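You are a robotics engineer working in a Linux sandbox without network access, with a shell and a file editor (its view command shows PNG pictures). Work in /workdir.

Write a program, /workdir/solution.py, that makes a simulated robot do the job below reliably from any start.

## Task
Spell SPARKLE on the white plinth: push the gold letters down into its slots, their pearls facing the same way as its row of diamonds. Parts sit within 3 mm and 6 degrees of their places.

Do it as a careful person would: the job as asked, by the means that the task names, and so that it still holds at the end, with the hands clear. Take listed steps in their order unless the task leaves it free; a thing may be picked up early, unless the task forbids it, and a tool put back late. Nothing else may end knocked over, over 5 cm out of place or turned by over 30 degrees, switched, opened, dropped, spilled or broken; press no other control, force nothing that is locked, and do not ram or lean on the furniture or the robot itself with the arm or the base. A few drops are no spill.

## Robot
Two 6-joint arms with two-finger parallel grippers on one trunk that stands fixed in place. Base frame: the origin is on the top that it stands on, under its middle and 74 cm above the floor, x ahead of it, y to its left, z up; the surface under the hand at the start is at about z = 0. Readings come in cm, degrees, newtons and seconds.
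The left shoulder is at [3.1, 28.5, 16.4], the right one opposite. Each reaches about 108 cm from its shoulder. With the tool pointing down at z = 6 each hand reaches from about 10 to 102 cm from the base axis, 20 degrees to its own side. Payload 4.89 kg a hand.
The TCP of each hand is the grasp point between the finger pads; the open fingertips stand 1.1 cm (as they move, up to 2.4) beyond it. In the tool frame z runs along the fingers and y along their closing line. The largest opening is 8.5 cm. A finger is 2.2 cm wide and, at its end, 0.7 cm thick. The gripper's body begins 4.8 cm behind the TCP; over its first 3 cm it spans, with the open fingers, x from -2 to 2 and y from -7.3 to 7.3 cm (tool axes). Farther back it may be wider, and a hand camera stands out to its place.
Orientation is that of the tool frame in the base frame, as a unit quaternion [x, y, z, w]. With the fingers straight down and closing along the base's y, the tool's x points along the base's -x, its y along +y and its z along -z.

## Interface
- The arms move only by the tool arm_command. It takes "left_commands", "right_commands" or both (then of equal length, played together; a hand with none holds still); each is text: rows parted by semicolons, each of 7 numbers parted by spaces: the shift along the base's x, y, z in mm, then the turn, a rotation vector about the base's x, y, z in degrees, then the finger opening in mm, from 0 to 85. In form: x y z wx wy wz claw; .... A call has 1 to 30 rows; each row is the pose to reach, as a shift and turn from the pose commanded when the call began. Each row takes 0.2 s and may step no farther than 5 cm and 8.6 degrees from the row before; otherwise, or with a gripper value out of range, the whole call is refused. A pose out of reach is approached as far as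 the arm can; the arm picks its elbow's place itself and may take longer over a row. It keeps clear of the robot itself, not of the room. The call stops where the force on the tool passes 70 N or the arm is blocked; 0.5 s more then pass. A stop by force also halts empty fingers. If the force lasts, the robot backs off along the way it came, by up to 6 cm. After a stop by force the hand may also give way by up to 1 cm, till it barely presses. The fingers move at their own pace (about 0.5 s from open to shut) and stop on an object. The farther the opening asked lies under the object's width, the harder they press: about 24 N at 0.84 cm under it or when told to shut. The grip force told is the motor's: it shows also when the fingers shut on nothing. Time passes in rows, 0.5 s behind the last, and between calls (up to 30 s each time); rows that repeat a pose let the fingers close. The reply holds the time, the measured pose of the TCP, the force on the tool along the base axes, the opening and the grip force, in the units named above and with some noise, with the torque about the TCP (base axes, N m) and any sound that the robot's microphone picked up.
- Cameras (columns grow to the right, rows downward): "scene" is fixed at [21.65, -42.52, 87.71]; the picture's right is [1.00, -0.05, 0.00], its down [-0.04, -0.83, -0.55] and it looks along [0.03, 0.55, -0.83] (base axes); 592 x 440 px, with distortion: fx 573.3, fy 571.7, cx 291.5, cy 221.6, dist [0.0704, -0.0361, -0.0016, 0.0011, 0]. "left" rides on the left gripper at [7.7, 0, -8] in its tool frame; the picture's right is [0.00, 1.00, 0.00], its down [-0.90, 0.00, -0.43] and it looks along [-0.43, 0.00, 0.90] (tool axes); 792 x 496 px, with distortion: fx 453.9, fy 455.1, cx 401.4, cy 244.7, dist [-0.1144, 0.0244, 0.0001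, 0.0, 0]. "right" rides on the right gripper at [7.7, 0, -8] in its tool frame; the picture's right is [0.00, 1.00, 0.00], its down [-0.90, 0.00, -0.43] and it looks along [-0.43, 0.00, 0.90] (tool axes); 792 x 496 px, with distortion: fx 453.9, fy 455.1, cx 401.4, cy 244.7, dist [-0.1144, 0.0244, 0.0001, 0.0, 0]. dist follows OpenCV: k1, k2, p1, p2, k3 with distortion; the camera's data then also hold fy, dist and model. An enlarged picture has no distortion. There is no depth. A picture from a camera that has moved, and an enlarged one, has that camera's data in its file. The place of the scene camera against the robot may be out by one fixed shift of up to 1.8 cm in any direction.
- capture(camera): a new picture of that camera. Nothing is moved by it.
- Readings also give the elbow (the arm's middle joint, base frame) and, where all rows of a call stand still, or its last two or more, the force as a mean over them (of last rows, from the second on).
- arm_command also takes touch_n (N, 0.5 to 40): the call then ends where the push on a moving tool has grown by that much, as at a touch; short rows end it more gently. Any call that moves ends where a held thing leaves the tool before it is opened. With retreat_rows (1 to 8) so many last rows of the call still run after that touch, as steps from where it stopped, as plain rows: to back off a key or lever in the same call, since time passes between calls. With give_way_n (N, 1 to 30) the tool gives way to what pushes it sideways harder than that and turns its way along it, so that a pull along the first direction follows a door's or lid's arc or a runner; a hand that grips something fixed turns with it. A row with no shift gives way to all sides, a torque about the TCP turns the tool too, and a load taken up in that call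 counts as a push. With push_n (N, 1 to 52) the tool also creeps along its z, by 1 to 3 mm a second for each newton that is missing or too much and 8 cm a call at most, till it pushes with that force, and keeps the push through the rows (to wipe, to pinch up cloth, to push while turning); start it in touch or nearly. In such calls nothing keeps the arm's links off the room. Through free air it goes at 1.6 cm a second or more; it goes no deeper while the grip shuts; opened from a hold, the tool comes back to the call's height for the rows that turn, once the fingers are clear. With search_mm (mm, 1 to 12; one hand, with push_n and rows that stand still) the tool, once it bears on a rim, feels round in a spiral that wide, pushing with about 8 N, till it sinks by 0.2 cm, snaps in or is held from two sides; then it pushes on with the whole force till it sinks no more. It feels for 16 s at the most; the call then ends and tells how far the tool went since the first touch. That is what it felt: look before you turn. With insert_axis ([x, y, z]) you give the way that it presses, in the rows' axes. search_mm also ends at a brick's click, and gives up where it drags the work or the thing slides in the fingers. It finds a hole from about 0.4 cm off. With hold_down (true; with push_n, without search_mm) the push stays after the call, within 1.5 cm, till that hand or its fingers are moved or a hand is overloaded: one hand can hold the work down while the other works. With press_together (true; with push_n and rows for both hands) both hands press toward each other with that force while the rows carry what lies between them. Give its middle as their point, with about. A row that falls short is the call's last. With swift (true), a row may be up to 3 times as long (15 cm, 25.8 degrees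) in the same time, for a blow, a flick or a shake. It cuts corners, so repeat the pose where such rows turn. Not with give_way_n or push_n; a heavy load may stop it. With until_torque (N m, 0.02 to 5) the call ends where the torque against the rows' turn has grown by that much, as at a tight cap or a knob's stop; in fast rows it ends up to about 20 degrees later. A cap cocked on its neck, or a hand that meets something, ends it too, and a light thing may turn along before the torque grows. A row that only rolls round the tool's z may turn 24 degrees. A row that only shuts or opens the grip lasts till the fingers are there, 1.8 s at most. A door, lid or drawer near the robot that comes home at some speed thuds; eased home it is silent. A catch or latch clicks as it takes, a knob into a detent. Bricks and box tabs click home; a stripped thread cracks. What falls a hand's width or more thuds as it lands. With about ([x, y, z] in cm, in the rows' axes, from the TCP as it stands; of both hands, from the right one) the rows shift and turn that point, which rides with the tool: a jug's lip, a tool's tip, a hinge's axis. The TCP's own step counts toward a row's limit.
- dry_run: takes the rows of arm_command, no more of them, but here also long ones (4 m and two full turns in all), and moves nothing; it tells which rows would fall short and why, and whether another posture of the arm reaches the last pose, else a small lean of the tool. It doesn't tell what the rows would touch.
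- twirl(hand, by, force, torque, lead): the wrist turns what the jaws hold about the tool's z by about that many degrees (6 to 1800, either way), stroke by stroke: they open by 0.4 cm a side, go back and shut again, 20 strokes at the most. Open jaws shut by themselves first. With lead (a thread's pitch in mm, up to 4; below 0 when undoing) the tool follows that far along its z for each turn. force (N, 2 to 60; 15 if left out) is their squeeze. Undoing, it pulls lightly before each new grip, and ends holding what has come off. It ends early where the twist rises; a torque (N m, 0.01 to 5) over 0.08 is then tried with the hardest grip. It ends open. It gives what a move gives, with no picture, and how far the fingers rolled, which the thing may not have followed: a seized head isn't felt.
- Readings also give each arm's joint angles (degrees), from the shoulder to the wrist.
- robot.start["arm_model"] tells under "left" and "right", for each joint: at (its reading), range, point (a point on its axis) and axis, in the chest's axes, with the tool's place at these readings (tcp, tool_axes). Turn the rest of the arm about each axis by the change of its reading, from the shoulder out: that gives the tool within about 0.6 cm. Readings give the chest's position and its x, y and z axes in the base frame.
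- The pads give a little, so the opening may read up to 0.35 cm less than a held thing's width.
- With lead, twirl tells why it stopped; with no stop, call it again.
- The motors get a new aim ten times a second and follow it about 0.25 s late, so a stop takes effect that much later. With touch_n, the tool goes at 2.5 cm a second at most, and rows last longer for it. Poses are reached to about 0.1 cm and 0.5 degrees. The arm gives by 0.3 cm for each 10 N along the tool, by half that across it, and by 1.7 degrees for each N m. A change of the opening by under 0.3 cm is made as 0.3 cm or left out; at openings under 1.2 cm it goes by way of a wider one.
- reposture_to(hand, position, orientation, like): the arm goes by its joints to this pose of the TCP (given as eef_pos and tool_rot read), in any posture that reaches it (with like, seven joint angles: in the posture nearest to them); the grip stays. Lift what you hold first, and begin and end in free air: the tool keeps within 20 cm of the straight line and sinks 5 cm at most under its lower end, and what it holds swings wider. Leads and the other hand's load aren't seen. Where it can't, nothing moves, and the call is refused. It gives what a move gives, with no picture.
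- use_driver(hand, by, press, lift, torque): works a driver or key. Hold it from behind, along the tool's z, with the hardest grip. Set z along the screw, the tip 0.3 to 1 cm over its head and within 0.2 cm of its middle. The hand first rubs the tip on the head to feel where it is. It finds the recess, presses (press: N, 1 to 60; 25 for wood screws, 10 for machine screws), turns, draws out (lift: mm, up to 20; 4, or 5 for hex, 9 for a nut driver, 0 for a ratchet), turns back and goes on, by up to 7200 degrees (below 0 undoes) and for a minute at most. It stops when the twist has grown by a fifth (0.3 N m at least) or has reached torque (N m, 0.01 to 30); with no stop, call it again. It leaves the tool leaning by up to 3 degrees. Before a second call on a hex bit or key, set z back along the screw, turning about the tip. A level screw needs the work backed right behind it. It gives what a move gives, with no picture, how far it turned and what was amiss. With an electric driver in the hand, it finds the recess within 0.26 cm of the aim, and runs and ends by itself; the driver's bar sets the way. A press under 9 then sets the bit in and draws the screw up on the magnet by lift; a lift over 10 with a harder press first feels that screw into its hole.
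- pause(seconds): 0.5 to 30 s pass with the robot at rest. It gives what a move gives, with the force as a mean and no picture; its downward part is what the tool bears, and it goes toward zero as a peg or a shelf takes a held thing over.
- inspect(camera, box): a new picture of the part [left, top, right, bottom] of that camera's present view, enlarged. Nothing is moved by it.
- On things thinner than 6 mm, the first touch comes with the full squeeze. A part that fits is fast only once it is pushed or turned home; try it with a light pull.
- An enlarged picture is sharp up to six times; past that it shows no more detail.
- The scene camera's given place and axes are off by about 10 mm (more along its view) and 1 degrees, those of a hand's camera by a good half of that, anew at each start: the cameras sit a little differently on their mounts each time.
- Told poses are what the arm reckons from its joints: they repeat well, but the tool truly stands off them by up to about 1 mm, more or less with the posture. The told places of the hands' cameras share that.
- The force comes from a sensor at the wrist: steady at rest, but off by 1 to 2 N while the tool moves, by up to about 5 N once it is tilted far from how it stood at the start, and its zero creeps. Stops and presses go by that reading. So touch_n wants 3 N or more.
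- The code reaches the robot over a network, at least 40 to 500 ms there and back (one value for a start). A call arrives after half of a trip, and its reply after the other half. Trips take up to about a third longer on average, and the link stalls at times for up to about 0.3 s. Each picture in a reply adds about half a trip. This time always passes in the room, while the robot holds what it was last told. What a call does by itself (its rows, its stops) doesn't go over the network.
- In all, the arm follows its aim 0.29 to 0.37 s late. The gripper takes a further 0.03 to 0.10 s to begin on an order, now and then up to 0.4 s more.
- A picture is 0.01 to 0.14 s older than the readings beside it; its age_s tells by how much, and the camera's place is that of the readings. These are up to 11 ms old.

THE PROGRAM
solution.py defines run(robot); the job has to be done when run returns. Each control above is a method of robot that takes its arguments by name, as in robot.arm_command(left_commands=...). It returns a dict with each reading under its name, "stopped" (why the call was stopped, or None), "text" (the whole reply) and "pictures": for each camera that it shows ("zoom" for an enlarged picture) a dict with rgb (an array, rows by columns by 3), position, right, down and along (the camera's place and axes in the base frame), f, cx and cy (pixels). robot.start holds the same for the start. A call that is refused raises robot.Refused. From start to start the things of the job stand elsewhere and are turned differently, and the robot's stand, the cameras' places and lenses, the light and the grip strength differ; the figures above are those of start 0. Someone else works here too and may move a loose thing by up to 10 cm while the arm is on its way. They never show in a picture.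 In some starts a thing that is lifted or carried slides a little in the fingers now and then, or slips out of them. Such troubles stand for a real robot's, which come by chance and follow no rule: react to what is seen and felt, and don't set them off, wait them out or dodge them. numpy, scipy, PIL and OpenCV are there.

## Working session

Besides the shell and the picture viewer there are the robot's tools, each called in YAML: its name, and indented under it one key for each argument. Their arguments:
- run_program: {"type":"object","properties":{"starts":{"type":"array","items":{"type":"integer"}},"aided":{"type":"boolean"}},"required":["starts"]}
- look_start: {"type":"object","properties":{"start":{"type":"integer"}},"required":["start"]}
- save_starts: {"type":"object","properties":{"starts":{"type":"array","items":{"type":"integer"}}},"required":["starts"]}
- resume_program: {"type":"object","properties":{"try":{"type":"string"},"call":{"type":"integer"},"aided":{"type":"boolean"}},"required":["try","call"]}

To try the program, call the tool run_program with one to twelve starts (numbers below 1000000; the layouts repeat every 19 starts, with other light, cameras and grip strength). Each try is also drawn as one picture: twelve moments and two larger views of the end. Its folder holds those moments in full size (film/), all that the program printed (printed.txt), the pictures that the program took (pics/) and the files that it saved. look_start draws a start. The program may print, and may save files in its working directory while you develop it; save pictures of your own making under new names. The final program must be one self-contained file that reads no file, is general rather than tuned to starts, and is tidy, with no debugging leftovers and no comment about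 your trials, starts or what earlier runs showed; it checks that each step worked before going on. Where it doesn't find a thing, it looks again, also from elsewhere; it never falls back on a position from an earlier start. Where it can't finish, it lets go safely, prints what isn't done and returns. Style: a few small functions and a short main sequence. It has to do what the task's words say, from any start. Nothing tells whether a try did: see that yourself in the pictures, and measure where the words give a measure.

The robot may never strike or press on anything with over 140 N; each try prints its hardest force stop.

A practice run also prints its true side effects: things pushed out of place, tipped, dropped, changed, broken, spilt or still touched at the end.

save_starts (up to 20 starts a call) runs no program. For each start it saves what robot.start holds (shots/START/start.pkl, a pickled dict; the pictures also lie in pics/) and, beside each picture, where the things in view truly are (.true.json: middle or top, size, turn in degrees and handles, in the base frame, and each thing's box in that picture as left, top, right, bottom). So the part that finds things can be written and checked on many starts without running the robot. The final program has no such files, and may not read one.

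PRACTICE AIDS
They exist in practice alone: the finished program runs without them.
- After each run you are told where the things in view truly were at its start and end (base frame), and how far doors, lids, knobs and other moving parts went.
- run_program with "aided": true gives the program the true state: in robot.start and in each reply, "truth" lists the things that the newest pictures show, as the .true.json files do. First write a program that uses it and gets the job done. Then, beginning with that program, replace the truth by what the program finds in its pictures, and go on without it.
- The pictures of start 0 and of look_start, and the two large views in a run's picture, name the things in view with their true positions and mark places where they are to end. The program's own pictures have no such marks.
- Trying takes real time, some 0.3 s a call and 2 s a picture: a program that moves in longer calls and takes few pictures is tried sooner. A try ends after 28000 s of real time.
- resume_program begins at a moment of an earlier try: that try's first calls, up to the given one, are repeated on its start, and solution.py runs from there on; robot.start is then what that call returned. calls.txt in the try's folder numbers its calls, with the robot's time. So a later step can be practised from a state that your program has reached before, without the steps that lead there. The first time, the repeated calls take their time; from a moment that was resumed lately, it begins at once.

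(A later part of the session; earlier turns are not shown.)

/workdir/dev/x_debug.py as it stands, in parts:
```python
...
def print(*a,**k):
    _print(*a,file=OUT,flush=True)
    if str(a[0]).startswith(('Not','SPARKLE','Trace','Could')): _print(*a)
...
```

View /workdir/runs/011_start14/film.png

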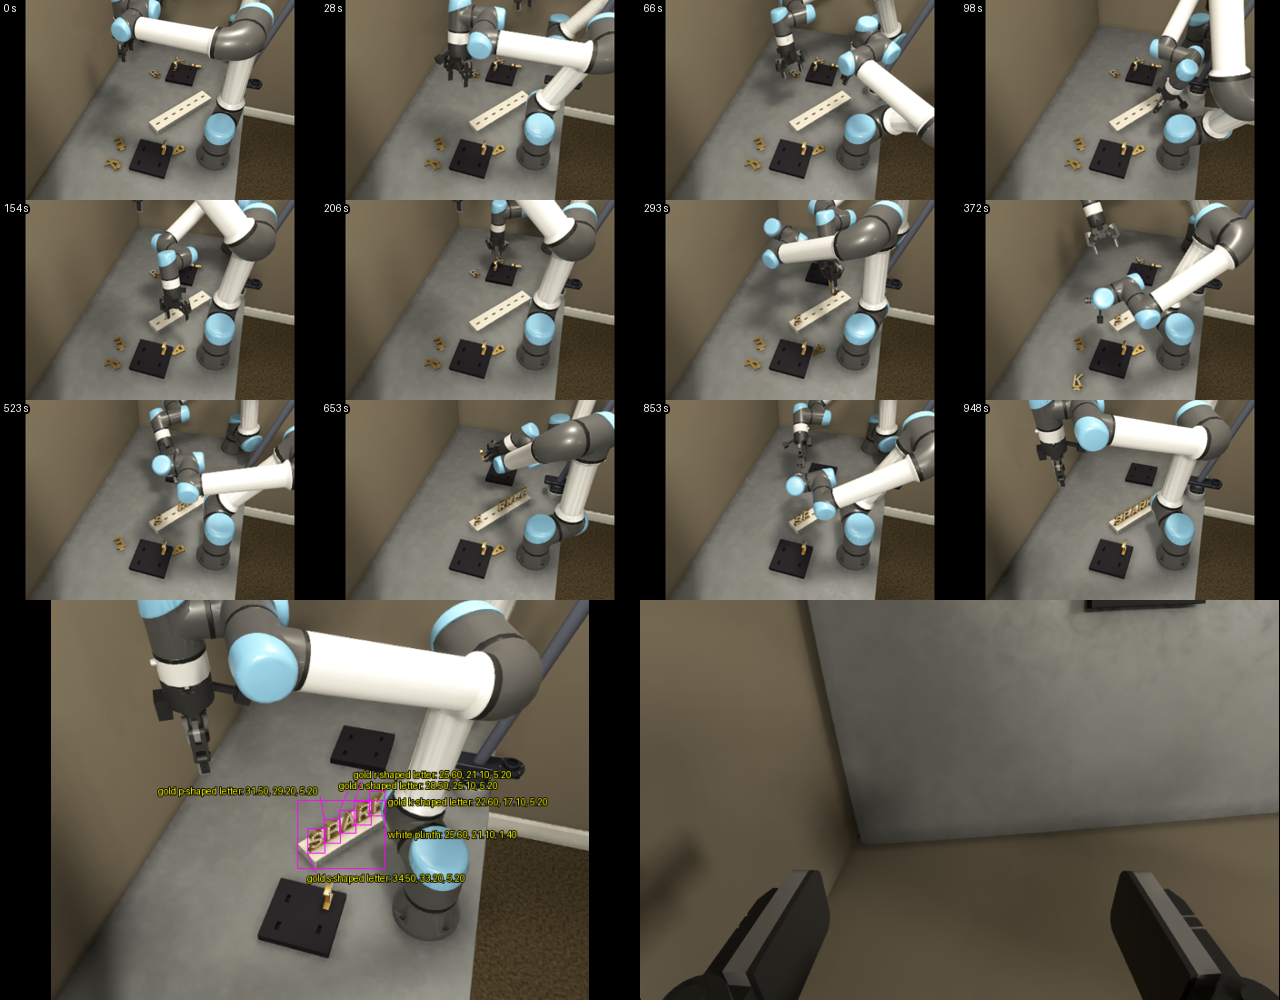

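```bash
cd /workdir; cat dev/x_probe.py | head -70; ls runs; for d in runs/00[4568]*; do echo == $d; head -c 2500 $d/printed.txt; done
```

```text
import pickle,re
DOWN=np.diag([-1.,1,-1])
def probe(cell,h,goal,tag):
    r=cell.robot.dry_run(**rows_for(cell,h,[goal])); t=r['text']
    m=re.search(r'short by ([\d.]+) cm and ([\d.]+)',t)
    o=cell.tool(h); d=goal[:3,3]-o[:3,3]; w=turn_between(o,goal)
    sh=np.linspace(0,1,200)[:,None]; P=pose(o[:3,3]+sh*d,turn(sh*w)@o[:3,:3]); q=joints_for(h,P); ok=~np.isnan(q[:,0])
    n=200 if ok.all() else np.argmin(ok)
    f=1-float(m[1])/length(d) if m else 1
    k=int(f*199)
    if n==0: return
    c=clearance(cell,h,q[:n],ignore=())
    print(tag,h,'f %.2f'%f,'mine: ik until %.2f'%(n/200),'gap there %.1f'%c[min(k,n-1)],'min before %.1f'%c[:k+1].min(),P[k,:3,3].round(1),q[min(k,n-1)].round(),'|',re.sub(r'.*\(row 1: ','',t)[:45])
def run(robot):
    cell=Cell(robot,robot.start); cell.walls=(99,-99)
    for k in range(3):
        p=robot.capture(camera='left')['pictures']['left']; print(p['position'],p['along'],p['right'],robot.pause(seconds=.5)['left_eef_pos'])
    rng=np.random.default_rng(1)
    h='left'; travel(cell,h,pose([36,42,16],DOWN))
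    for k in range(4):
        p=robot.capture(camera='left')['pictures']['left']; C=pose(p['position'],np.array([p['right'],p['down'],p['along']]).T); print((inverse(cell.tool(h))@C)[:3].round(3).tolist())
        slide(cell,h,pose([36,42,16+k%2],turn([0,0,10*k])@DOWN))
    for k in range(30):
        R=turn([rng.uniform(-30,30),rng.uniform(-10,45),0])@turn([0,0,rng.uniform(-120,120)])@DOWN
        probe(cell,h,pose([8,42+rng.uniform(-14,14),rng.uniform(4,14)],R),'base')
    follow(cell,h,find_route(cell,h,HOME[h])); h='right'; travel(cell,h,pose([28,0,16],DOWN))
    for k in range(14):
        R=turn([rng.uniform(-30,30),rng.uniform(-20,30),0])@turn([0,0,rng.uniform(-120,120)])@DOWN
        probe(cell,h,pose([0,rng.uniform(-5,5),rng.uniform(4,14)],R),'post')
    cell.claw=dict(left=4.4,right=3)
    travel(cell,h,pose([42,-12,22],turn([45,0,0])@DOWN)); travel(cell,'left',pose([42,8,22],turn([-45,0,0])@DOWN))
    for k in range(24):
        R=turn([45+rng.uniform(-20,20),rng.uniform(-20,20),0])@turn([0,0,rng.uniform(-120,120)])@DOWN
        probe(cell,h,pose([42+rng.uniform(-4,4),14,22+rng.uniform(-4,6)],R),'hands')
    follow(cell,'left',find_route(cell,'left',HOME['left']))
    cell.claw[h]=0; cell.walls=(67,-52)
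    travel(cell,h,pose([50,-46,22],turn([-60,0,0])@DOWN)); cell.walls=(99,-99)
    print(slide(cell,h,pose([50,-64,22],turn([-60,0,0])@DOWN),step=.5,touch_n=4),cell.tool(h)[:3,3],cell.now['stopped'],cell.now['right_contact_force'],cell.joints(h))
    print('wall y',(moved_balls(cell.tool(h),hand_balls(0))@[0,1,0,-1]).min())
    slide(cell,h,pose([50,-40,22],turn([-60,0,0])@DOWN)); cell.walls=(67,-52)
    travel(cell,h,pose([62,-20,22],turn([0,-60,0])@DOWN))
    print(slide(cell,h,pose([76,-20,22],turn([0,-60,0])@DOWN),step=.5,touch_n=4),cell.tool(h)[:3,3],cell.now['stopped'])
    print('wall x',(moved_balls(cell.tool(h),hand_balls(0))@[1,0,0,1]).max())
    slide(cell,h,pose([60,-20,22],turn([0,-60,0])@DOWN))
003_start13
004_start0
005_start0
006_start0
007_start10
007_start12
007_start18
007_start2
008_start2
009_start3
009_start4
010_start0
010_start1
010_start12
010_start2
010_start3
010_start7
011_start1
011_start12
011_start14
011_start2
== runs/004_start0
right t 2.8 pos [25.0, -10.02, 31.62] err 0.03 None F [-0.2, 0.4, -0.3] open 8.51 0.0 q [32.4, -14.1, 0.0, 104.7, 77.5, 81.8, 31.5] []
t: 2.8
left_eef_pos: [53.08, 18.29, 28.16]
left_tool_rot: [-0.001, 1.0, 0.001, -0.001]
left_contact_force: [0.0, 0.0, 0.0]
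left_mean force: [0.03, -0.04, -0.01]
left_torque: [0.0, -0.01, 0.01]
left_opening: 8.51
left_grasp_force: 0.1
left_joint angles: [12.0, 3.2, 0.0, 96.2, 99.3, 90.0, 12.2]
left_elbow: [8.2, 40.8, 58.81]
right_eef_pos: [25.0, -10.02, 31.62]
right_tool_rot: [0.001, 0.991, 0.0, -0.134]
right_contact_force: [-0.2, 0.4, -0.3]
right_mean force: [-0.91, 0.67, -0.37]
right_torque: [-0.04, 0.01, 0.02]
right_opening: 8.51
right_grasp_force: 0.0
right_joint angles: [32.4, -14.1, 0.0, 104.7, 77.5, 81.8, 31.5]
right_elbow: [-3.1, -46.99, 57.6]
right joints allow a turn about the tool's z of: [140.0, -200.0]
chest position: [-0.03, -0.02, 16.39]
chest axes: [[1.0, 0.0, 0.0], [0.0, 1.0, 0.0], [0.0, 0.0, 1.0]]
taken
right t 6.6 pos [22.71, -20.94, 15.03] err 0.05 None F [-0.3, -0.7, 0.4] open 8.51 0.0 q [9.4, -49.6, 0.0, 150.1, 109.8, 78.9, -49.7] []
2.47 times; it has an f, cx and cy of its own {'position': array([ 18.06, -29.13,  20.83]), 'right': array([-8.662e-01,  4.997e-01, -1.000e-04]), 'down': array([0.3827, 0.6634, 0.643 ]), 'along': array([ 0.3215,  0.5569, -0.7659]), 'f': 1120.8, 'cx': 399.5, 'cy': 235.7, 'age_s': 0.055, 'rgb': (498, 792, 3)}
right t 10.1 pos [13.44, -5.86, 12.57] err 0.05 None F [-0.1, 1.2, -0.7] open 8.51 0.1 q [57.7, 1.9, 0.0, 119.0, 97.4, 90.9, -2.2] []
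right t 13.5 pos [16.65, -7.72, 14.07] err 0.04 None F [0.1, -0.3, 0.6] open 8.51 0.0 q [48.8, -22.3, 0.0, 144.2, 136.3, 87.3, -11.0] []
right t 17.0 pos [23.0, 3.55, 24.07] err 0.01 None F [-0.2, -0.4, 0.2] open 8.51 0.1 q [50.4, -5.9, 0.0, 113.8, 115.3, 84.1, -39.3] []
right t 21.9 pos [44.99, -20.03, 29.99] err 0.03 None F [-0.5, 0.3, 0.1] open 8.51 0.1 q [12.0, -8.4, 0.0, 104.6, 96.1, 90.0, 11.8] []
left t 25.0 pos [19.2, 25.14, 24.03] err 0.05 None F [0.1, 0.2, 0.9] open 8.51 0.0 q [-1.7, -59.3, 0.0, 135.6, 79.1, 80.9, -71.5] []
left t 29.5 pos [30.5, 45.0, 26.45] err 0.03 None F [1.0, -1.0, 0.0] open 8.51 0.0 q [-27.3, -21.8, 0.0, 117.2, 72.3, 101.5, -24.9] []
{'position': array([ 21.65, -42.52,  87.71]), 'right': array([ 0.9986, -0.0532,  0.    ]), 'down': array([-0.0443, -0.831 , -0.5544]), 'along': array([ 0.0295,  0.5537, -0.8322]), 'f': 1694.0, 'cx': 271.0, 'cy': 211.8, 'age_s': 0.029, 'rgb': (444, 592, 3)}
left hand would fall == runs/005_start0
left t 3.8 pos [41.99, 11.79, 31.5] err 0.04 None F [0.2, 1.7, 0.0] open 8.51 0.0 q [-2.5, -17.4, 0.0, 121.0, 100.8, 40.6, -94.0] []
right t 6.3 pos [41.99, -10.01, 15.0] err 0.01 None F [-0.5, -0.6, -0.3] open 8.51 0.0 q [25.5, 3.1, 0.0, 116.9, 120.1, 90.0, 25.5] []
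right t 10.7 pos [41.99, -9.99, 14.96] err 0.04 None F [-0.1, -0.1, -0.1] open 8.51 0.1 q [25.4, 3.2, 0.0, 116.9, 120.0, 89.9, -64.6] []
right t 13.1 pos [41.99, -9.99, 14.96] err 0.04 None F [0.1, -0.1, 0.1] open 4.52 0.1 q [25.4, 3.2, 0.0, 116.9, 120.0, 89.9, -64.5] []
   > 14.6 [41.99, -9.99, 14.96] [0.707, -0.707, -0.001, 0.0] F [0.0, -0.1, 0.0] [0.04, -0.07, -0.04] M [0.02, 0.01, 0.01] open 4.52 0.1 None |  ['stopped', 'text', 't', 'truth', 'pictures']
right t 17.6 pos [41.99, -9.99, 14.96] err 0.04 None F [0.2, -0.1, -0.2] open 1.19 0.1 q [25.4, 3.2, 0.0, 116.9, 120.0, 89.9, -64.5] []
   > 19.0 [41.99, -9.99, 14.96] [0.707, -0.707, -0.001, 0.0] F [0.0, 0.1, -0.1] [0.09, -0.15, -0.05] M [0.0, 0.0, 0.01] open 1.19 0.1 None |  ['stopped', 'text', 't', 'truth', 'pictures']
right t 22.1 pos [31.51, -15.32, 13.98] err 0.03 None F [0.1, -0.3, -0.1] open 3.53 0.1 q [24.9, -13.0, 0.0, 133.0, 120.0, 89.9, -65.1] []
right t 24.3 pos [31.49, -15.28, 7.27] err 0.07 None F [0.1, 0.3, -0.2] open 3.53 0.0 q [25.0, -5.1, 0.0, 139.1, 134.0, 89.9, -65.0] []
   > 25.7 [31.48, -15.28, 7.27] [0.707, -0.707, -0.001, 0.0] F [0.2, 0.1, -0.1] [0.01, 0.15, -0.16] M [-0.01, 0.02, 0.02] open 3.53 0.1 None |  ['stopped', 'text', 't', 'truth', 'pictures']
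right t 27.6 pos [31.49, -15.28, 7.27] err 0.07 None F [-0.3, -0.1, -0.2] open 1.19 23.7 q [25.0, -5.1, 0.0, 139.1, 134.0, 89.9, -65.0] []
   > 28.9 [31.49, -15.28, 7.27] [0.707, -0.707, -0.001, 0.0] F [-0.2, -0.1, 0.1] [-0.1, 0.11, -0.15] M [0.01, -0.04, 0.02] open 1.19 23.5 None |  ['stopped', 'text', 't', 'truth', 'pictures']
right t 30.4 pos [31.49, -15.31, 7.44] err 0.06 None F [-0.1, 0.1, -0.3] open 1.19 24.4 q [25.0, -5.3, 0.0, 139.0, 133.5, 89.9, -65.0] []
   > 31.8 [31.48, -15.31, 7.44] [0.707, -0.707, -0.001, 0.0] F [-0.1, 0.2, -0.5] [0.12, 0.24, -0.51] M [-0.03, -0.02, 0.0] open 1.19 24.0 None |  ['stopped', 'text', 't', 'truth', 'pictures']
right t 33.3 pos [31.49, -15.28, 7.87] err 0.04 None F [-0.4, 0.1, -0.5] open 1.19 23.6 q [25.0, -5.9, 0.0, 138.6, 132.6, 89.9, -65.0] []
   > 34.7 [31.49, -15.28, 7.86] [0.707, -0.707, -0.001, 0.0] F [-0.2, 0.0, -0.5] [-0.15, 0.11, -0.51] M [0.01, -0.05, -0.01] open 1.19 23.6 None |  ['stopped', 'text', 't', 'truth', == runs/006_start0
[45.36 18.26 36.16] [ 0.4278  0.0027 -0.9039] [-0.0023  1.      0.002 ] [53.08, 18.29, 28.16]
[45.37 18.26 36.16] [ 0.428   0.003  -0.9038] [-0.0023  1.      0.0022] [53.08, 18.3, 28.17]
[45.37 18.26 36.16] [ 0.428   0.003  -0.9038] [-0.0023  1.      0.0022] [53.08, 18.29, 28.17]
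[[0.001, -0.903, -0.43, 7.726], [1.0, 0.0, 0.0, -0.015], [-0.0, -0.43, 0.903, -7.995]]
[[0.001, -0.902, -0.432, 7.742], [1.0, 0.0, 0.0, -0.015], [-0.0, -0.432, 0.902, -7.979]]
[[-0.0, -0.903, -0.429, 7.743], [1.0, -0.0, 0.0, 0.008], [-0.001, -0.429, 0.903, -7.952]]
[[-0.001, -0.903, -0.431, 7.734], [1.0, -0.001, -0.001, 0.051], [0.0, -0.431, 0.903, -7.947]]
base left f 0.72 mine: ik until 0.98 gap there 0.3 min before 0.1 [15.7 51.1  9.9] [ -61.  -30.  149.   94.  113. -107.] | the arm would meet the robot's body; short by
base left f 0.48 mine: ik until 0.86 gap there 1.3 min before 1.3 [22.8 42.6 11. ] [-42. -40. 148.  92.  96. -35.] | the arm would meet the robot's body; short by
base left f 0.47 mine: ik until 0.76 gap there 1.0 min before 1.0 [22.9 45.8 12.4] [-43. -47. 149.  97. 101. -46.] | the arm would meet the robot's body; short by
base left f 0.34 mine: ik until 0.49 gap there 0.2 min before 0.2 [26.4 39.1 13.5] [-34. -53. 149.  97.  89. -23.] | the arm would meet the robot's body; short by
base left f 0.40 mine: ik until 0.59 gap there -2.6 min before -2.6 [24.9 47.3 15.7] [-49. -52. 147.  97.  96. -33.] | the arm would meet the robot's body; short by
base left f 0.51 mine: ik until 1.00 gap there 1.6 min before 1.6 [21.8 37.2 15.3] [-21. -48. 144.  86.  97. -33.] | the arm would meet the robot's body; short by
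base left f 0.32 mine: ik until 0.49 gap there -1.3 min before -1.3 [27.  44.5 14.8] [-47. -52. 147.  97.  89. -17.] | the arm would meet the robot's body; short by
base left f 0.35 mine: ik until 0.51 gap there 0.0 min before 0.0 [26.3 41.6 12.7] [-30. -52. 152. 106.  97.  -8.] | the arm would meet the robot's body; short by
base left f 0.65 mine: ik until 1.00 gap there 0.7 min before 0.7 [17.8 37.6 14. ] [-20. -44. 145.  79. 103.   7.] | the arm would meet the robot's body; short by
base left f 0.53 mine: ik until 0.81 gap there 0.2 min before 0.2 [21.4 36.8 14.5] [-25. -53. 146.  85.  95.  21.] | the arm would meet the robot's body; short by
base left f 0.48 mine: ik until 0.84 gap there 1.5 min before 1.5 [22.8 46.  11.8] [-45. -37. 146.  94. 101. -61.] | the arm would meet the robot's body; short by
base left f 0.77 mine: ik until 1.00 gap there -0.3 min == runs/008_start2head: cannot open 'runs/008_start2/printed.txt' for reading: No such file or directory
```

```bash
cd /workdir; cat runs/005_start0/solution.py | tail -50 | cut -c1-200; grep "^   >" runs/005_start0/printed.txt | cut -c1-260 | sed -e "s/\['stopped.*//" | tail -40
```

```text
            s.last=s.r.arm_command(**{h+'_commands':rows},**kw)
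            s.cmd[h]=pose(A[:3,3]+d*m/n,rv(w*m/n)@A[:3,:3])
            e=np.linalg.norm(s.T(h)[:3,3]-s.cmd[h][:3,3])
            print(h,'t',s.last['t'],'pos',s.last[h+'_eef_pos'],'err %.2f'%e,s.last['stopped'],'F',s.last[h+'_contact_force'],'open',s.last[h+'_opening'],s.last[h+'_grasp_force'],'q',s.last[h+'_joint a
            if s.last['stopped'] or e>.6:
                print(s.last["text"].split("taken")[-1]); s.cmd[h]=s.T(h); return False
            if m==n: return True
    def cam_at(s,target,dist,az,el,roll=0):
        "tool pose with the camera looking at target; az: heading of the view, el: degrees below level"
        R=rv([0,0,az])@rv([0,el-64.5,0])@DOWN@CAM[:3,:3]@rv([0,0,roll])
        return pose(np.array(target)-dist*R[:,2],R)@np.linalg.inv(CAM)
    def snap(s,cam,name,box=None):
        r=s.r.capture(camera=cam) if box is None else s.r.inspect(camera=cam,box=box)
        p=r['pictures'][cam if box is None else 'zoom']
        s.log.append(dict(name=name,cam=cam,box=box,pic=p,read={k:v for k,v in r.items() if k!='pictures'}))
        cv2.imwrite(name+'.png',p['rgb'][:,:,::-1]); return r
    def done(s): pickle.dump(s.log,open('log.pkl','wb'))
def say(b,r,h):
    b.last=r
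    print('   >',r['t'],r[h+'_eef_pos'],r[h+'_tool_rot'],'F',r[h+'_contact_force'],r.get(h+'_mean force'),'M',r[h+'_torque'],'open',r[h+'_opening'],r[h+'_grasp_force'],r['stopped'],'|',r['text'].split
def run(robot):
    b=B(robot); h='right'
    # gripper shape seen by the left camera
    b.go('left',b.cam_at([42,-10,22],34,-90,15))
    b.go(h,pose([42,-10,15],DOWN)); b.snap('left','g0')
    b.go(h,pose([42,-10,15],rv([0,0,90])@DOWN)); b.snap('left','g1')
    b.go(h,pose([42,-10,15],rv([0,0,90])@DOWN),claw=45); say(b,robot.pause(seconds=.5),h); b.snap('left','g2'); b.snap(h,'g2o')
    b.go(h,pose([42,-10,15],rv([0,0,90])@DOWN),claw=12); say(b,robot.pause(seconds=.5),h); b.snap('left','g3'); b.snap(h,'g3o')
    # S out of the stand
    R=rv([0,0,90])@DOWN
    b.go(h,pose([31.5,-15.3,14],R),claw=35)
    b.go(h,pose([31.5,-15.3,7.2],R),step=2); say(b,robot.pause(seconds=.5),h)
    b.go(h,pose([31.5,-15.3,7.2],R),claw=0); say(b,robot.pause(seconds=.5),h)
    for z in (7.5,7.9,8.6,10,16):
        b.go(h,pose([31.5,-15.3,z],R),step=1); say(b,robot.pause(seconds=.5),h)
    b.snap(h,'h0'); b.snap('left','h1')
    R=rv([0,0,12])@DOWN; u=np.array([np.cos(np.radians(-168)),np.sin(np.radians(-168)),0]); P=np.array([23.1,14.7,0])-15*u
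    b.go('left',b.cam_at(P+[0,0,5],26,-78,35))
    b.go(h,pose(P+[0,0,15],R)); b.go(h,pose(P+[0,0,9.6],R),step=2)
    b.snap(h,'i0'); b.snap('left','i1'); b.snap('left','i1z',[290,150,510,330])
    say(b,robot.arm_command(right_commands=';'.join('0 0 %.1f 0 0 0 0'%(-2*k) for k in range(1,11)),touch_n=5),h)
    b.snap('left','i2z',[290,150,510,330])
    say(b,robot.arm_command(right_commands=';'.join(['0 0 0 0 0 0 0']*5),push_n=20,search_mm=5),h)
    b.snap('left','i3z',[290,150,510,330])
    say(b,robot.pause(seconds=.5),h)
    say(b,robot.arm_command(right_commands=';'.join(['0 0 0 0 0 0 30']*4)),h)
    b.snap('left','i4z',[290,150,510,330])
    say(b,robot.arm_command(right_commands='0 0 20 0 0 0 30; 0 0 50 0 0 0 30; 0 0 80 0 0 0 30'),h)
    b.snap('left','i5z',[290,150,510,330])
    b.done()
   > 14.6 [41.99, -9.99, 14.96] [0.707, -0.707, -0.001, 0.0] F [0.0, -0.1, 0.0] [0.04, -0.07, -0.04] M [0.02, 0.01, 0.01] open 4.52 0.1 None |  
   > 19.0 [41.99, -9.99, 14.96] [0.707, -0.707, -0.001, 0.0] F [0.0, 0.1, -0.1] [0.09, -0.15, -0.05] M [0.0, 0.0, 0.01] open 1.19 0.1 None |  
   > 25.7 [31.48, -15.28, 7.27] [0.707, -0.707, -0.001, 0.0] F [0.2, 0.1, -0.1] [0.01, 0.15, -0.16] M [-0.01, 0.02, 0.02] open 3.53 0.1 None |  
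   > 28.9 [31.49, -15.28, 7.27] [0.707, -0.707, -0.001, 0.0] F [-0.2, -0.1, 0.1] [-0.1, 0.11, -0.15] M [0.01, -0.04, 0.02] open 1.19 23.5 None |  
   > 31.8 [31.48, -15.31, 7.44] [0.707, -0.707, -0.001, 0.0] F [-0.1, 0.2, -0.5] [0.12, 0.24, -0.51] M [-0.03, -0.02, 0.0] open 1.19 24.0 None |  
   > 34.7 [31.49, -15.28, 7.86] [0.707, -0.707, -0.001, 0.0] F [-0.2, 0.0, -0.5] [-0.15, 0.11, -0.51] M [0.01, -0.05, -0.01] open 1.19 23.6 None |  
   > 37.7 [31.48, -15.29, 8.59] [0.707, -0.707, -0.001, 0.0] F [-0.4, -0.4, -0.3] [-0.1, -0.22, -0.22] M [0.06, -0.06, -0.01] open 1.19 23.4 None |  
   > 41.0 [31.49, -15.3, 9.98] [0.707, -0.707, -0.001, 0.0] F [-0.1, 0.0, -0.9] [0.05, -0.01, -0.83] M [0.0, -0.02, -0.02] open 1.19 24.5 None |  
   > 44.9 [31.45, -15.31, 16.04] [0.707, -0.707, -0.001, 0.0] F [0.5, 0.3, -0.1] [0.71, 0.23, -0.34] M [-0.03, 0.07, -0.01] open 1.19 23.6 None |  
   > 58.6 [37.8, 17.88, 8.01] [-0.106, 0.994, 0.002, 0.0] F [-0.4, 0.1, 0.5] None M [0.01, -0.06, 0.01] open 1.19 23.5 stopped in row 10 (right hand): the force on the tool changed by as much as was asked; the commanded pose now lies on the row's line, as far 
   > 66.8 [37.77, 17.45, 8.03] [-0.1, 0.995, 0.013, 0.004] F [0.1, 0.7, 0.9] [-0.14, 0.08, 7.8] M [-0.04, -0.02, 0.0] open 1.19 24.1 stopped in row 5 (right hand): it sank and bears again, or is held from two sides; the commanded pose is now the measured one |
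   > 68.8 [37.76, 17.45, 8.03] [-0.1, 0.995, 0.013, 0.004] F [-0.2, 0.4, 0.4] [-0.12, 0.38, 0.58] M [-0.04, -0.06, 0.0] open 1.19 23.8 None |  
   > 70.7 [37.76, 17.45, 8.03] [-0.1, 0.995, 0.013, 0.004] F [-0.6, 0.3, 0.1] [-0.35, 0.3, 0.07] M [-0.04, -0.09, 0.0] open 3.04 0.0 None |  
   > 72.8 [37.72, 17.39, 15.99] [-0.1, 0.995, 0.013, 0.004] F [-0.1, -0.1, -0.3] None M [0.03, -0.02, -0.01] open 3.04 0.1 None |  
```

```bash
cd /workdir; cp solution.py /tmp/keep.py; sed -n '/> insert/,/> fetch/p' runs/011_start1/trace.txt | head -30 | cut -c1-200; cat > solution.py <<'EOF'
def run(robot):
    def say(r): print(r['t'], r['right_eef_pos'], r['right_contact_force'], r.get('right_mean force'), r['stopped'], [l for l in r['text'].split('\n') if not l.startswith(('left','right','chest','t:'))], [(t['name'],t['centre']) for t in r.get('truth',[]) if 's-sh' in t['name']])
    say(robot.pause(seconds=.5))
    say(robot.arm_command(right_commands=';'.join(['0 0 0 0 0 0 0']*15), push_n=32))
    say(robot.capture(camera='left'))
    for k in range(6):
        say(robot.arm_command(right_commands='0 0 2 0 0 0 0;'*3+'0 0 2 0 0 0 0'))
    say(robot.capture(camera='left'))
EOF
```

```text
  78  203.9  > insert right
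  81  213.5   > sight_slot right (left)
  83  213.5       fit plinth share 0.94 moved 0.18 0.0
  83  213.5      fit plinth share 0.84 moved 0.14 0.2
  83  213.5    > measure_hold right [2]
  83  213.5       fit S share 0.92 moved 0.28 1.3
  83  213.5      held S at [15.25, 6.7, 13.72] yaw 30.5 tilt 1 | true [15.0, 6.8, 13.7] 31.0 0 grip P([-0.15, 0.06, 5.06] r[-1.2, 179.9, 1.1]) open 1.2
  85  218.3   > sight_slot right (left)
  87  218.3       fit plinth share 0.92 moved 0.01 0.0
  87  218.3      fit plinth share 0.78 moved 0.19 0.1
  87  218.3    > measure_hold right [2]
  87  218.3       fit S share 0.95 moved 0.02 0.3
  87  218.3      held S at [15.16, 6.73, 7.35] yaw 31.6 tilt 0 | true [14.9, 6.8, 7.3] 32.0 1 grip P([-0.15, 0.08, 5.05] r[1.1, -180.0, -0.8]) open 1.2
  89  223.5    STOP stopped in row 16 (right hand): the force on the tool changed by as much as was asked; the commanded pose now lies on the row's line, as far along as the tool got [[0.1, 0.3, 0.2],
  89  223.5   > sight_slot right (left)
  91  223.5       fit plinth share 0.92 moved 0.01 0.0
  91  223.5      fit plinth share 0.71 moved 0.17 0.1
  91  223.5    > measure_hold right [2]
  91  223.5       fit S share 0.94 moved 0.02 0.2
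  91  223.5      held S at [15.17, 6.7, 5.25] yaw 31.6 tilt 0 | true [14.9, 6.8, 5.2] 32.0 0 grip P([-0.17, 0.07, 5.04] r[-1.2, 179.9, 0.7]) open 1.2
  93  227.6  > fetch
 111  271.0  > insert right
 115  284.4   > sight_slot right (left)
 117  284.4       fit plinth share 0.95 moved 0.02 0.0
 117  284.4      fit plinth share 0.92 moved 0.19 0.1
 117  284.4    > measure_hold right [2]
 117  284.4       fit P share 0.93 moved 0.16 0.7
 117  284.4      held P at [19.52, 9.2, 13.79] yaw 31.6 tilt 1 | true [19.3, 9.3, 13.8] 31.0 1 grip P([-0.89, 0.01, 7.14] r[0.4, 179.3, 0.7]) open 1.2
 119  289.1   > sight_slot right (left)
 121  289.1       fit plinth share 0.95 moved 0.00 0.0
```

resume_program:
  try: "011_start1"
  call: 89
  aided: true

```text
start 1: the program crashed; ended at 228 s after 3 calls; force stops 0; side effects: sg s is still touched; picture: runs/012_start1/film.png
truly, at the start (base frame, cm): white plinth middle [27.7, 14.6, 1.4], turned 31.0 degrees; gold s-shaped letter middle [31.5, -15.3, 4.4], turned -90.0 degrees; gold p-shaped letter middle [37.3, -22.0, 2.1], turned -8.0 degrees; gold a-shaped letter middle [22.5, 49.3, 4.4], turned -90.0 degrees; gold r-shaped letter middle [32.7, -1.0, 0.7], turned -175.0 degrees; gold k-shaped letter middle [35.8, 60.6, 0.7], turned -165.0 degrees; gold l-shaped letter middle [22.5, -9.7, 4.4], turned -90.0 degrees; gold e-shaped letter middle [31.3, 33.6, 0.7], turned 58.0 degrees; letter stand middle [27.0, -12.5, 1.0], turned -90.0 degrees
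truly, at the end (base frame, cm): white plinth middle [27.7, 14.6, 1.4], turned 31.0 degrees; gold s-shaped letter middle [14.9, 6.8, 5.2], turned 32.0 degrees; gold p-shaped letter middle [37.3, -22.0, 2.1], turned -8.0 degrees; gold a-shaped letter middle [22.5, 49.3, 4.4], turned -90.0 degrees; gold r-shaped letter middle [32.7, -1.0, 0.7], turned -175.0 degrees; gold k-shaped letter middle [35.8, 60.6, 0.7], turned -165.0 degrees; gold l-shaped letter middle [22.5, -9.7, 4.4], turned -90.0 degrees; gold e-shaped letter middle [31.3, 33.6, 0.7], turned 58.0 degrees; letter stand middle [27.0, -12.5, 1.0], turned -90.0 degrees; gold t-shaped letter middle [22.5, 42.1, 4.4], turned -90.0 degrees; letter stand middle [27.0, 46.5, 1.0], turned -90.0 degrees
224.6 [15.0, 6.67, 7.89] [-0.8, -0.4, 1.7] [-0.84, -0.46, 1.73] None [] [('gold s-shaped letter', [14.9, 6.8, 5.2])]
228.2 [15.01, 6.72, 7.88] [-1.6, -6.8, 32.1] [-1.58, -6.25, 29.38] None [] [('gold s-shaped letter', [14.9, 6.8, 5.2])]
Traceback (most recent call last):
  File "solution.py", line 5, in run
    say(robot.capture(camera='left'))
    ~~~^^^^^^^^^^^^^^^^^^^^^^^^^^^^^^
  File "solution.py", line 2, in say
    def say(r): print(r['t'], r['right_eef_pos'], r['right_contact_force'], r.get('right_mean force'), r['stopped'], [l for l in r['text'].split('\n') if not l.startswith(('left','right','chest','t:'))], [(t['name'],t['centre']) for t in r.get('truth',[]) if 's-sh' in t['name']])
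                      ~^^^^^
KeyError: 't'
```

```bash
cd /workdir; sed -i "/capture/d" solution.py; cat solution.py | tail -4
```

```text
    say(robot.pause(seconds=.5))
    say(robot.arm_command(right_commands=';'.join(['0 0 0 0 0 0 0']*15), push_n=32))
    for k in range(6):
        say(robot.arm_command(right_commands='0 0 2 0 0 0 0;'*3+'0 0 2 0 0 0 0'))
```

resume_program:
  try: "011_start1"
  call: 89
  aided: true

```text
start 1: the program ran to its end; ended at 237 s after 8 calls; force stops 0; side effects: sg s is still touched; picture: runs/013_start1/film.png
truly, at the start (base frame, cm): white plinth middle [27.7, 14.6, 1.4], turned 31.0 degrees; gold s-shaped letter middle [31.5, -15.3, 4.4], turned -90.0 degrees; gold p-shaped letter middle [37.3, -22.0, 2.1], turned -8.0 degrees; gold a-shaped letter middle [22.5, 49.3, 4.4], turned -90.0 degrees; gold r-shaped letter middle [32.7, -1.0, 0.7], turned -175.0 degrees; gold k-shaped letter middle [35.8, 60.6, 0.7], turned -165.0 degrees; gold l-shaped letter middle [22.5, -9.7, 4.4], turned -90.0 degrees; gold e-shaped letter middle [31.3, 33.6, 0.7], turned 58.0 degrees; letter stand middle [27.0, -12.5, 1.0], turned -90.0 degrees
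truly, at the end (base frame, cm): white plinth middle [27.7, 14.6, 1.4], turned 31.0 degrees; gold s-shaped letter middle [14.9, 6.8, 5.2], turned 32.0 degrees; gold p-shaped letter middle [37.3, -22.0, 2.1], turned -8.0 degrees; gold a-shaped letter middle [22.5, 49.3, 4.4], turned -90.0 degrees; gold r-shaped letter middle [32.7, -1.0, 0.7], turned -175.0 degrees; gold k-shaped letter middle [35.8, 60.6, 0.7], turned -165.0 degrees; gold l-shaped letter middle [22.5, -9.7, 4.4], turned -90.0 degrees; gold e-shaped letter middle [31.3, 33.6, 0.7], turned 58.0 degrees; letter stand middle [27.0, -12.5, 1.0], turned -90.0 degrees; gold t-shaped letter middle [22.5, 42.1, 4.4], turned -90.0 degrees; letter stand middle [27.0, 46.5, 1.0], turned -90.0 degrees
224.6 [15.0, 6.67, 7.89] [-0.8, -0.4, 1.7] [-0.84, -0.46, 1.73] None [] [('gold s-shaped letter', [14.9, 6.8, 5.2])]
228.2 [15.01, 6.72, 7.88] [-1.6, -6.8, 32.1] [-1.58, -6.25, 29.38] None [] [('gold s-shaped letter', [14.9, 6.8, 5.2])]
229.7 [15.0, 6.74, 7.9] [-1.2, -5.5, 27.0] [-1.23, -5.74, 27.18] None [] [('gold s-shaped letter', [15.0, 6.8, 5.2])]
231.1 [15.0, 6.74, 7.9] [-0.7, -4.5, 21.9] [-0.68, -4.5, 21.9] None [] [('gold s-shaped letter', [15.0, 6.8, 5.2])]
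232.6 [15.0, 6.74, 7.9] [-0.2, -3.1, 16.7] [-0.09, -3.24, 16.76] None [] [('gold s-shaped letter', [14.9, 6.8, 5.2])]
234.0 [15.0, 6.73, 7.9] [0.7, -2.1, 11.5] [0.52, -1.97, 11.41] None [] [('gold s-shaped letter', [14.9, 6.8, 5.2])]
235.5 [15.0, 6.73, 7.9] [1.2, -0.8, 6.2] [1.21, -0.7, 6.28] None [] [('gold s-shaped letter', [14.9, 6.8, 5.2])]
236.9 [14.95, 6.7, 7.91] [2.6, -0.8, 1.5] [2.09, -0.74, 1.7] None [] [('gold s-shaped letter', [14.9, 6.8, 5.2])]
```

```bash
cd /workdir; sed -i "s/range(6)/range(13)/" solution.py
```

```text
(no output)
```

resume_program:
  try: "011_start1"
  call: 89
  aided: true

```text
start 1: the program ran to its end; ended at 247 s after 15 calls; force stops 0; side effects: sg s is still touched; picture: runs/014_start1/film.png
truly, at the start (base frame, cm): white plinth middle [27.7, 14.6, 1.4], turned 31.0 degrees; gold s-shaped letter middle [31.5, -15.3, 4.4], turned -90.0 degrees; gold p-shaped letter middle [37.3, -22.0, 2.1], turned -8.0 degrees; gold a-shaped letter middle [22.5, 49.3, 4.4], turned -90.0 degrees; gold r-shaped letter middle [32.7, -1.0, 0.7], turned -175.0 degrees; gold k-shaped letter middle [35.8, 60.6, 0.7], turned -165.0 degrees; gold l-shaped letter middle [22.5, -9.7, 4.4], turned -90.0 degrees; gold e-shaped letter middle [31.3, 33.6, 0.7], turned 58.0 degrees; letter stand middle [27.0, -12.5, 1.0], turned -90.0 degrees
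truly, at the end (base frame, cm): white plinth middle [27.7, 14.6, 1.4], turned 31.0 degrees; gold s-shaped letter middle [14.9, 6.8, 6.6], turned 32.0 degrees; gold p-shaped letter middle [37.3, -22.0, 2.1], turned -8.0 degrees; gold a-shaped letter middle [22.5, 49.3, 4.4], turned -90.0 degrees; gold r-shaped letter middle [32.7, -1.0, 0.7], turned -175.0 degrees; gold k-shaped letter middle [35.8, 60.6, 0.7], turned -165.0 degrees; gold l-shaped letter middle [22.5, -9.7, 4.4], turned -90.0 degrees; gold e-shaped letter middle [31.3, 33.6, 0.7], turned 58.0 degrees; letter stand middle [27.0, -12.5, 1.0], turned -90.0 degrees; gold t-shaped letter middle [22.5, 42.1, 4.4], turned -90.0 degrees; letter stand middle [27.0, 46.5, 1.0], turned -90.0 degrees
224.6 [15.0, 6.67, 7.89] [-0.8, -0.4, 1.7] [-0.84, -0.46, 1.73] None [] [('gold s-shaped letter', [14.9, 6.8, 5.2])]
228.2 [15.01, 6.72, 7.88] [-1.6, -6.8, 32.1] [-1.58, -6.25, 29.38] None [] [('gold s-shaped letter', [14.9, 6.8, 5.2])]
229.7 [15.0, 6.74, 7.9] [-1.2, -6.0, 27.0] [-1.22, -5.74, 27.15] None [] [('gold s-shaped letter', [15.0, 6.8, 5.2])]
231.1 [15.0, 6.74, 7.9] [-0.8, -4.6, 21.9] [-0.68, -4.5, 21.87] None [] [('gold s-shaped letter', [15.0, 6.8, 5.2])]
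232.6 [15.0, 6.74, 7.9] [-0.1, -3.5, 16.7] [-0.08, -3.23, 16.72] None [] [('gold s-shaped letter', [14.9, 6.8, 5.2])]
234.1 [15.0, 6.73, 7.9] [0.3, -2.0, 11.3] [0.52, -1.96, 11.4] None [] [('gold s-shaped letter', [14.9, 6.8, 5.2])]
235.5 [15.0, 6.73, 7.9] [1.3, -0.8, 6.2] [1.21, -0.69, 6.24] None [] [('gold s-shaped letter', [14.9, 6.8, 5.2])]
236.9 [14.95, 6.7, 7.91] [2.6, -0.8, 1.5] [2.09, -0.74, 1.7] None [] [('gold s-shaped letter', [14.9, 6.8, 5.2])]
238.4 [14.98, 6.7, 8.07] [0.7, -0.1, -0.2] [0.91, 0.02, -0.07] None [] [('gold s-shaped letter', [14.9, 6.8, 5.4])]
239.9 [14.98, 6.7, 8.26] [-0.1, 0.4, -0.1] [0.03, 0.29, -0.26] None [] [('gold s-shaped letter', [14.9, 6.8, 5.6])]
241.3 [14.96, 6.66, 8.46] [2.2, 0.7, -1.1] [1.97, 0.75, -1.07] None [] [('gold s-shaped letter', [14.9, 6.8, 5.7])]
242.8 [14.96, 6.69, 8.64] [0.0, 0.5, 0.3] [0.01, 0.45, 0.22] None [] [('gold s-shaped letter', [14.9, 6.8, 5.9])]
244.2 [14.98, 6.7, 8.84] [-0.4, 0.9, -0.3] [-0.24, 0.66, -0.19] None [] [('gold s-shaped letter', [14.9, 6.8, 6.1])]
245.7 [14.94, 6.7, 9.14] [-0.8, 0.8, -0.7] [-0.79, 0.66, -0.31] None [] [('gold s-shaped letter', [14.9, 6.8, 6.4])]
247.1 [14.93, 6.7, 9.3] [0.1, 0.4, 0.5] [-0.16, 0.29, 0.32] None [] [('gold s-shaped letter', [14.9, 6.8, 6.6])]
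```

```bash
cd /workdir; cp /tmp/keep.py solution.py; grep -B25 -A12 "K is not seen" runs/011_start14/trace.txt | cut -c1-200; grep -A32 "> shove" runs/011_start14/trace.txt | cut -c1-200
```

```text
 130  313.5       fit R share 0.85 moved 0.04 0.6
 130  313.5      held R at [25.58, 21.21, 5.21] yaw -126.2 tilt 0 | true [25.6, 21.1, 5.2] -127.0 0 grip P([-0.53, 0.03, 5.05] r[180.0, -1.9, -0.1]) open 1.2
 132  317.6  > fetch
 132  317.6     plan P (2.37 left P([1.59, 2.15, -0.41] r[86.0, -25.1, -29.6]) 1.65) cpu 0.6
 132  317.6     plan A (inf None None None) cpu 0.1
 132  317.6     plan K (1.60 left P([0.0, 1.91, 0.34] r[69.3, 69.3, -69.3]) 4.40) cpu 0.7
 132  317.6   > pick K left P([0.0, 1.91, 0.34] r[69.3, 69.3, -69.3]) 4.40
 136  331.8      fit K share 0.94 moved 0.02 0.2
 139  338.4      closed 4.4 want 4.40
 141  341.9     STOP stopped in row 6 (left hand): the held thing left the tool; the commanded pose is now the measured one [[0.5, -0.3, -0.5], [1.1, -0.1, 0.4]]
 142  341.9    > measure_hold left [1]
 142  341.9       fit K share 0.24 moved 3.55 22.6
 142  341.9       fit K share 0.19 moved 3.87 16.9
 142  341.9       fit K share 0.09 moved 4.15 20.8
 142  341.9       fit K share 0.25 moved 3.74 11.4
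 142  341.9       fit K share 0.07 moved 3.92 11.3
 142  341.9       fit K share 0.04 moved 2.07 9.5
 142  341.9       fit K share 0.01 moved 3.59 1.0
 142  341.9       fit K share 0.23 moved 2.00 14.1
 142  341.9       fit K share 0.08 moved 0.64 2.5
 142  341.9       fit K share 0.08 moved 2.79 2.4
 142  341.9       fit K share 0.06 moved 0.97 2.7
 142  341.9       fit K share 0.07 moved 2.61 1.1
 142  341.9       fit K share 0.12 moved 2.58 4.2
 142  341.9       fit K share 0.03 moved 1.01 2.0
Setback: K is not seen in the left hand
 142  341.9  > hand_over left
 142  341.9   = plan_handover (P([-0.7, -0.1, 5.01] r[180.0, 0.0, 0.0]) 1.20 P([43.36, 34.23, 17.11] r[48.8, 4.1, 22.9])) cpu 1.1
Setback: K slipped out of the left hand
 143  347.4  > survey
 163  387.8   > relocate_plinth
 165  390.7       fit plinth share 0.96 moved 0.25 0.4
 165  390.7   > find_stands [10]
 165  390.7      fit stand 1 share 0.74 moved 0.21 0.0
 165  390.7      fit stand 2 share 0.78 moved 0.17 0.0
 165  390.7      fit stand 3 share 0.13 moved 0.28 0.9
 165  390.7   > examine [41.99, 66.5, 1.84] ()
 171  406.1    = recognise (K P([41.64, 68.48, 0.68] r[-16.3, 121.8, -117.7]) True) cpu 2.8
 316  702.9   > shove A
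Setback: no letter lay within the fingers' reach
 322  739.5  > survey
 343  783.2   SHORT P([11.4, -5.84, 62.26] r[-90.0, 155.9, 0.0]) t: 783.2
left_eef_pos: [35.59, 68.04, 37.03]
left_tool_rot: [0.982, 0.142, 0.115, 0.051]
left_contact_force: [-0.3, -1.0, -1.3]
left_torque: [0.14, -0.09, -0.03]
left_opening: 8.48
left_grasp_force: 0.1
left_joint angles: [-70.9, -20.8, 0.0, 104.7, 84.8, 75.6, 125.7]
left_elbow: [1.69, 27.49, 56.12]
right_eef_pos: [25.59, 12.4, 42.15]
right_tool_rot: [-0.212, 0.972, 0.037, -0.097]
right_contact_force: [1.2, 0.1, -0.3]
right_torque: [-0.01, 0.18, 0.0]
right_opening: 8.52
right_grasp_force: 0.2
right_joint angles: [52.3, 12.7, 0.0, 64.1, 71.0, 79.6, 27.1]
right_elbow: [11.11, -34.21, 57.88]
right hand out of reach, approached as far as the arm can: row 5 (row 5: the arm would meet the other arm; short by 1.4 cm and 2.0 degrees)
right joints allow a turn about the tool's z of: [30.0, 0.0]
chest position: [-0.0, -0.01, 16.41]
chest axes: [[1.0, 0.0, 0.0], [0.0, 1.0, 0.0], [0.0, 0.0, 1.0]]
 346  791.0   > relocate_plinth
 348  794.6       fit plinth share 0.91 moved 0.28 0.5
 348  794.6   > find_stands [10]
 348  794.6      fit stand 1 share 0.86 moved 0.17 0.1
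 348  794.6      fit stand 2 share 0.42 moved 0.09 0.0
 348  794.6      fit stand 3 share 0.32 moved 0.32 0.7
 348  794.6   > examine [21.83, 38.62, 1.68] ()
 355  814.2    = recognise (A P([20.49, 36.85, 0.59] r[32.7, 107.9, 108.6]) True) cpu 3.6
 355  814.2   = examine True cpu 4.0
```

```bash
cd /workdir; for r in 011_start12 011_start2 011_start14; do grep -A24 SHORT runs/$r/trace.txt | grep -v "^left_\(con\|tor\|ope\|gra\|mean\)\|^right_\(con\|tor\|ope\|gra\|mean\)\|chest" | cut -c1-260; done | head -90
```

```text
  18   34.7   SHORT P([15.08, 0.52, 46.4] r[-90.0, 155.9, 0.0]) t: 34.7
left_eef_pos: [39.96, 47.07, 36.7]
left_tool_rot: [0.862, -0.47, 0.08, 0.171]
left_joint angles: [-43.2, -18.8, 0.0, 101.0, 66.0, 75.3, 77.5]
left_elbow: [-3.5, 32.1, 56.59]
right_eef_pos: [23.45, 17.21, 39.03]
right_tool_rot: [0.114, 0.988, 0.083, -0.063]
right_joint angles: [56.7, 10.7, 0.0, 73.9, 89.9, 79.2, 70.3]
right_elbow: [9.8, -35.0, 58.2]
right hand out of reach, approached as far as the arm can: row 4 (row 4: the arm would meet the other arm; short by 1.4 cm and 5.0 degrees)
right joints allow a turn about the tool's z of: [100.0, -240.0]
  19   35.9   SHORT P([15.08, 0.52, 46.4] r[-90.0, 155.9, 0.0]) t: 35.9
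left_eef_pos: [39.96, 47.07, 36.7]
left_tool_rot: [0.862, -0.47, 0.08, 0.171]
left_joint angles: [-43.2, -18.8, 0.0, 101.0, 66.0, 75.3, 77.5]
left_elbow: [-3.5, 32.1, 56.59]
right_eef_pos: [23.45, 17.23, 39.03]
right_tool_rot: [0.114, 0.988, 0.082, -0.064]
right_joint angles: [56.7, 10.8, 0.0, 73.9, 89.9, 79.2, 70.4]
right_elbow: [9.8, -35.0, 58.2]
right hand out of reach, approached as far as the arm can: row 1 (row 1: the arm would meet the other arm; short by 0.8 cm and 3.0 degrees)
right joints allow a turn about the tool's z of: [100.0, -240.0]
  20   36.9   SHORT P([40.0, 65.05, 36.67] r[140.2, -76.3, 12.8]) t: 36.9
left_eef_pos: [39.96, 47.07, 36.7]
left_tool_rot: [0.862, -0.47, 0.08, 0.171]
left_joint angles: [-43.2, -18.8, 0.0, 101.0, 66.0, 75.3, 77.5]
left_elbow: [-3.5, 32.1, 56.59]
left hand out of reach, approached as far as the arm can: row 1 (row 1: the arm would meet the other arm; short by 1.4 cm and 0.0 degrees)
right_eef_pos: [23.45, 17.22, 39.03]
right_tool_rot: [0.114, 0.988, 0.082, -0.064]
right_joint angles: [56.7, 10.8, 0.0, 73.9, 89.9, 79.2, 70.4]
right_elbow: [9.8, -35.0, 58.2]
left joints allow a turn about the tool's z of: [250.0, -90.0]
  26   52.7   > calibrate left
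  29   61.9       fit plinth share 0.96 moved 1.31 1.6
  32   70.0       fit plinth share 0.22 moved 1.86 12.8
  32   70.0       fit plinth share 0.81 moved 1.56 1.3
 140  384.5   SHORT P([10.86, 18.91, 16.55] r[-106.1, 67.4, -56.0]) t: 384.5
left_eef_pos: [10.74, 18.42, 17.51]
left_tool_rot: [0.741, -0.432, 0.381, -0.344]
left_joint angles: [95.5, -14.4, 0.0, 141.8, 98.4, 147.3, -129.0]
left_elbow: [6.29, 52.6, 57.59]
left hand out of reach, approached as far as the arm can: row 10 (row 10: the arm would meet the robot's body; short by 0.5 cm and 2.0 degrees)
right_eef_pos: [24.06, 26.12, 16.44]
right_tool_rot: [0.2, 0.98, -0.001, -0.001]
right_joint angles: [64.1, 31.1, 0.0, 76.9, 107.9, 89.9, 87.2]
right_elbow: [15.0, -21.91, 52.8]
left joints allow a turn about the tool's z of: [0.0, 0.0]
 143  396.6   > sight_slot right (left)
 145  396.6       fit plinth share 0.97 moved 0.02 0.3
 145  396.6      fit plinth share 0.85 moved 0.21 0.3
 145  396.6    > measure_hold right [2]
 343  783.2   SHORT P([11.4, -5.84, 62.26] r[-90.0, 155.9, 0.0]) t: 783.2
left_eef_pos: [35.59, 68.04, 37.03]
left_tool_rot: [0.982, 0.142, 0.115, 0.051]
left_joint angles: [-70.9, -20.8, 0.0, 104.7, 84.8, 75.6, 125.7]
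left_elbow: [1.69, 27.49, 56.12]
right_eef_pos: [25.59, 12.4, 42.15]
right_tool_rot: [-0.212, 0.972, 0.037, -0.097]
right_joint angles: [52.3, 12.7, 0.0, 64.1, 71.0, 79.6, 27.1]
right_elbow: [11.11, -34.21, 57.88]
right hand out of reach, approached as far as the arm can: row 5 (row 5: the arm would meet the other arm; short by 1.4 cm and 2.0 degrees)
right joints allow a turn about the tool's z of: [30.0, 0.0]
 346  791.0   > relocate_plinth
 348  794.6       fit plinth share 0.91 moved 0.28 0.5
 348  794.6   > find_stands [10]
 348  794.6      fit stand 1 share 0.86 moved 0.17 0.1
```

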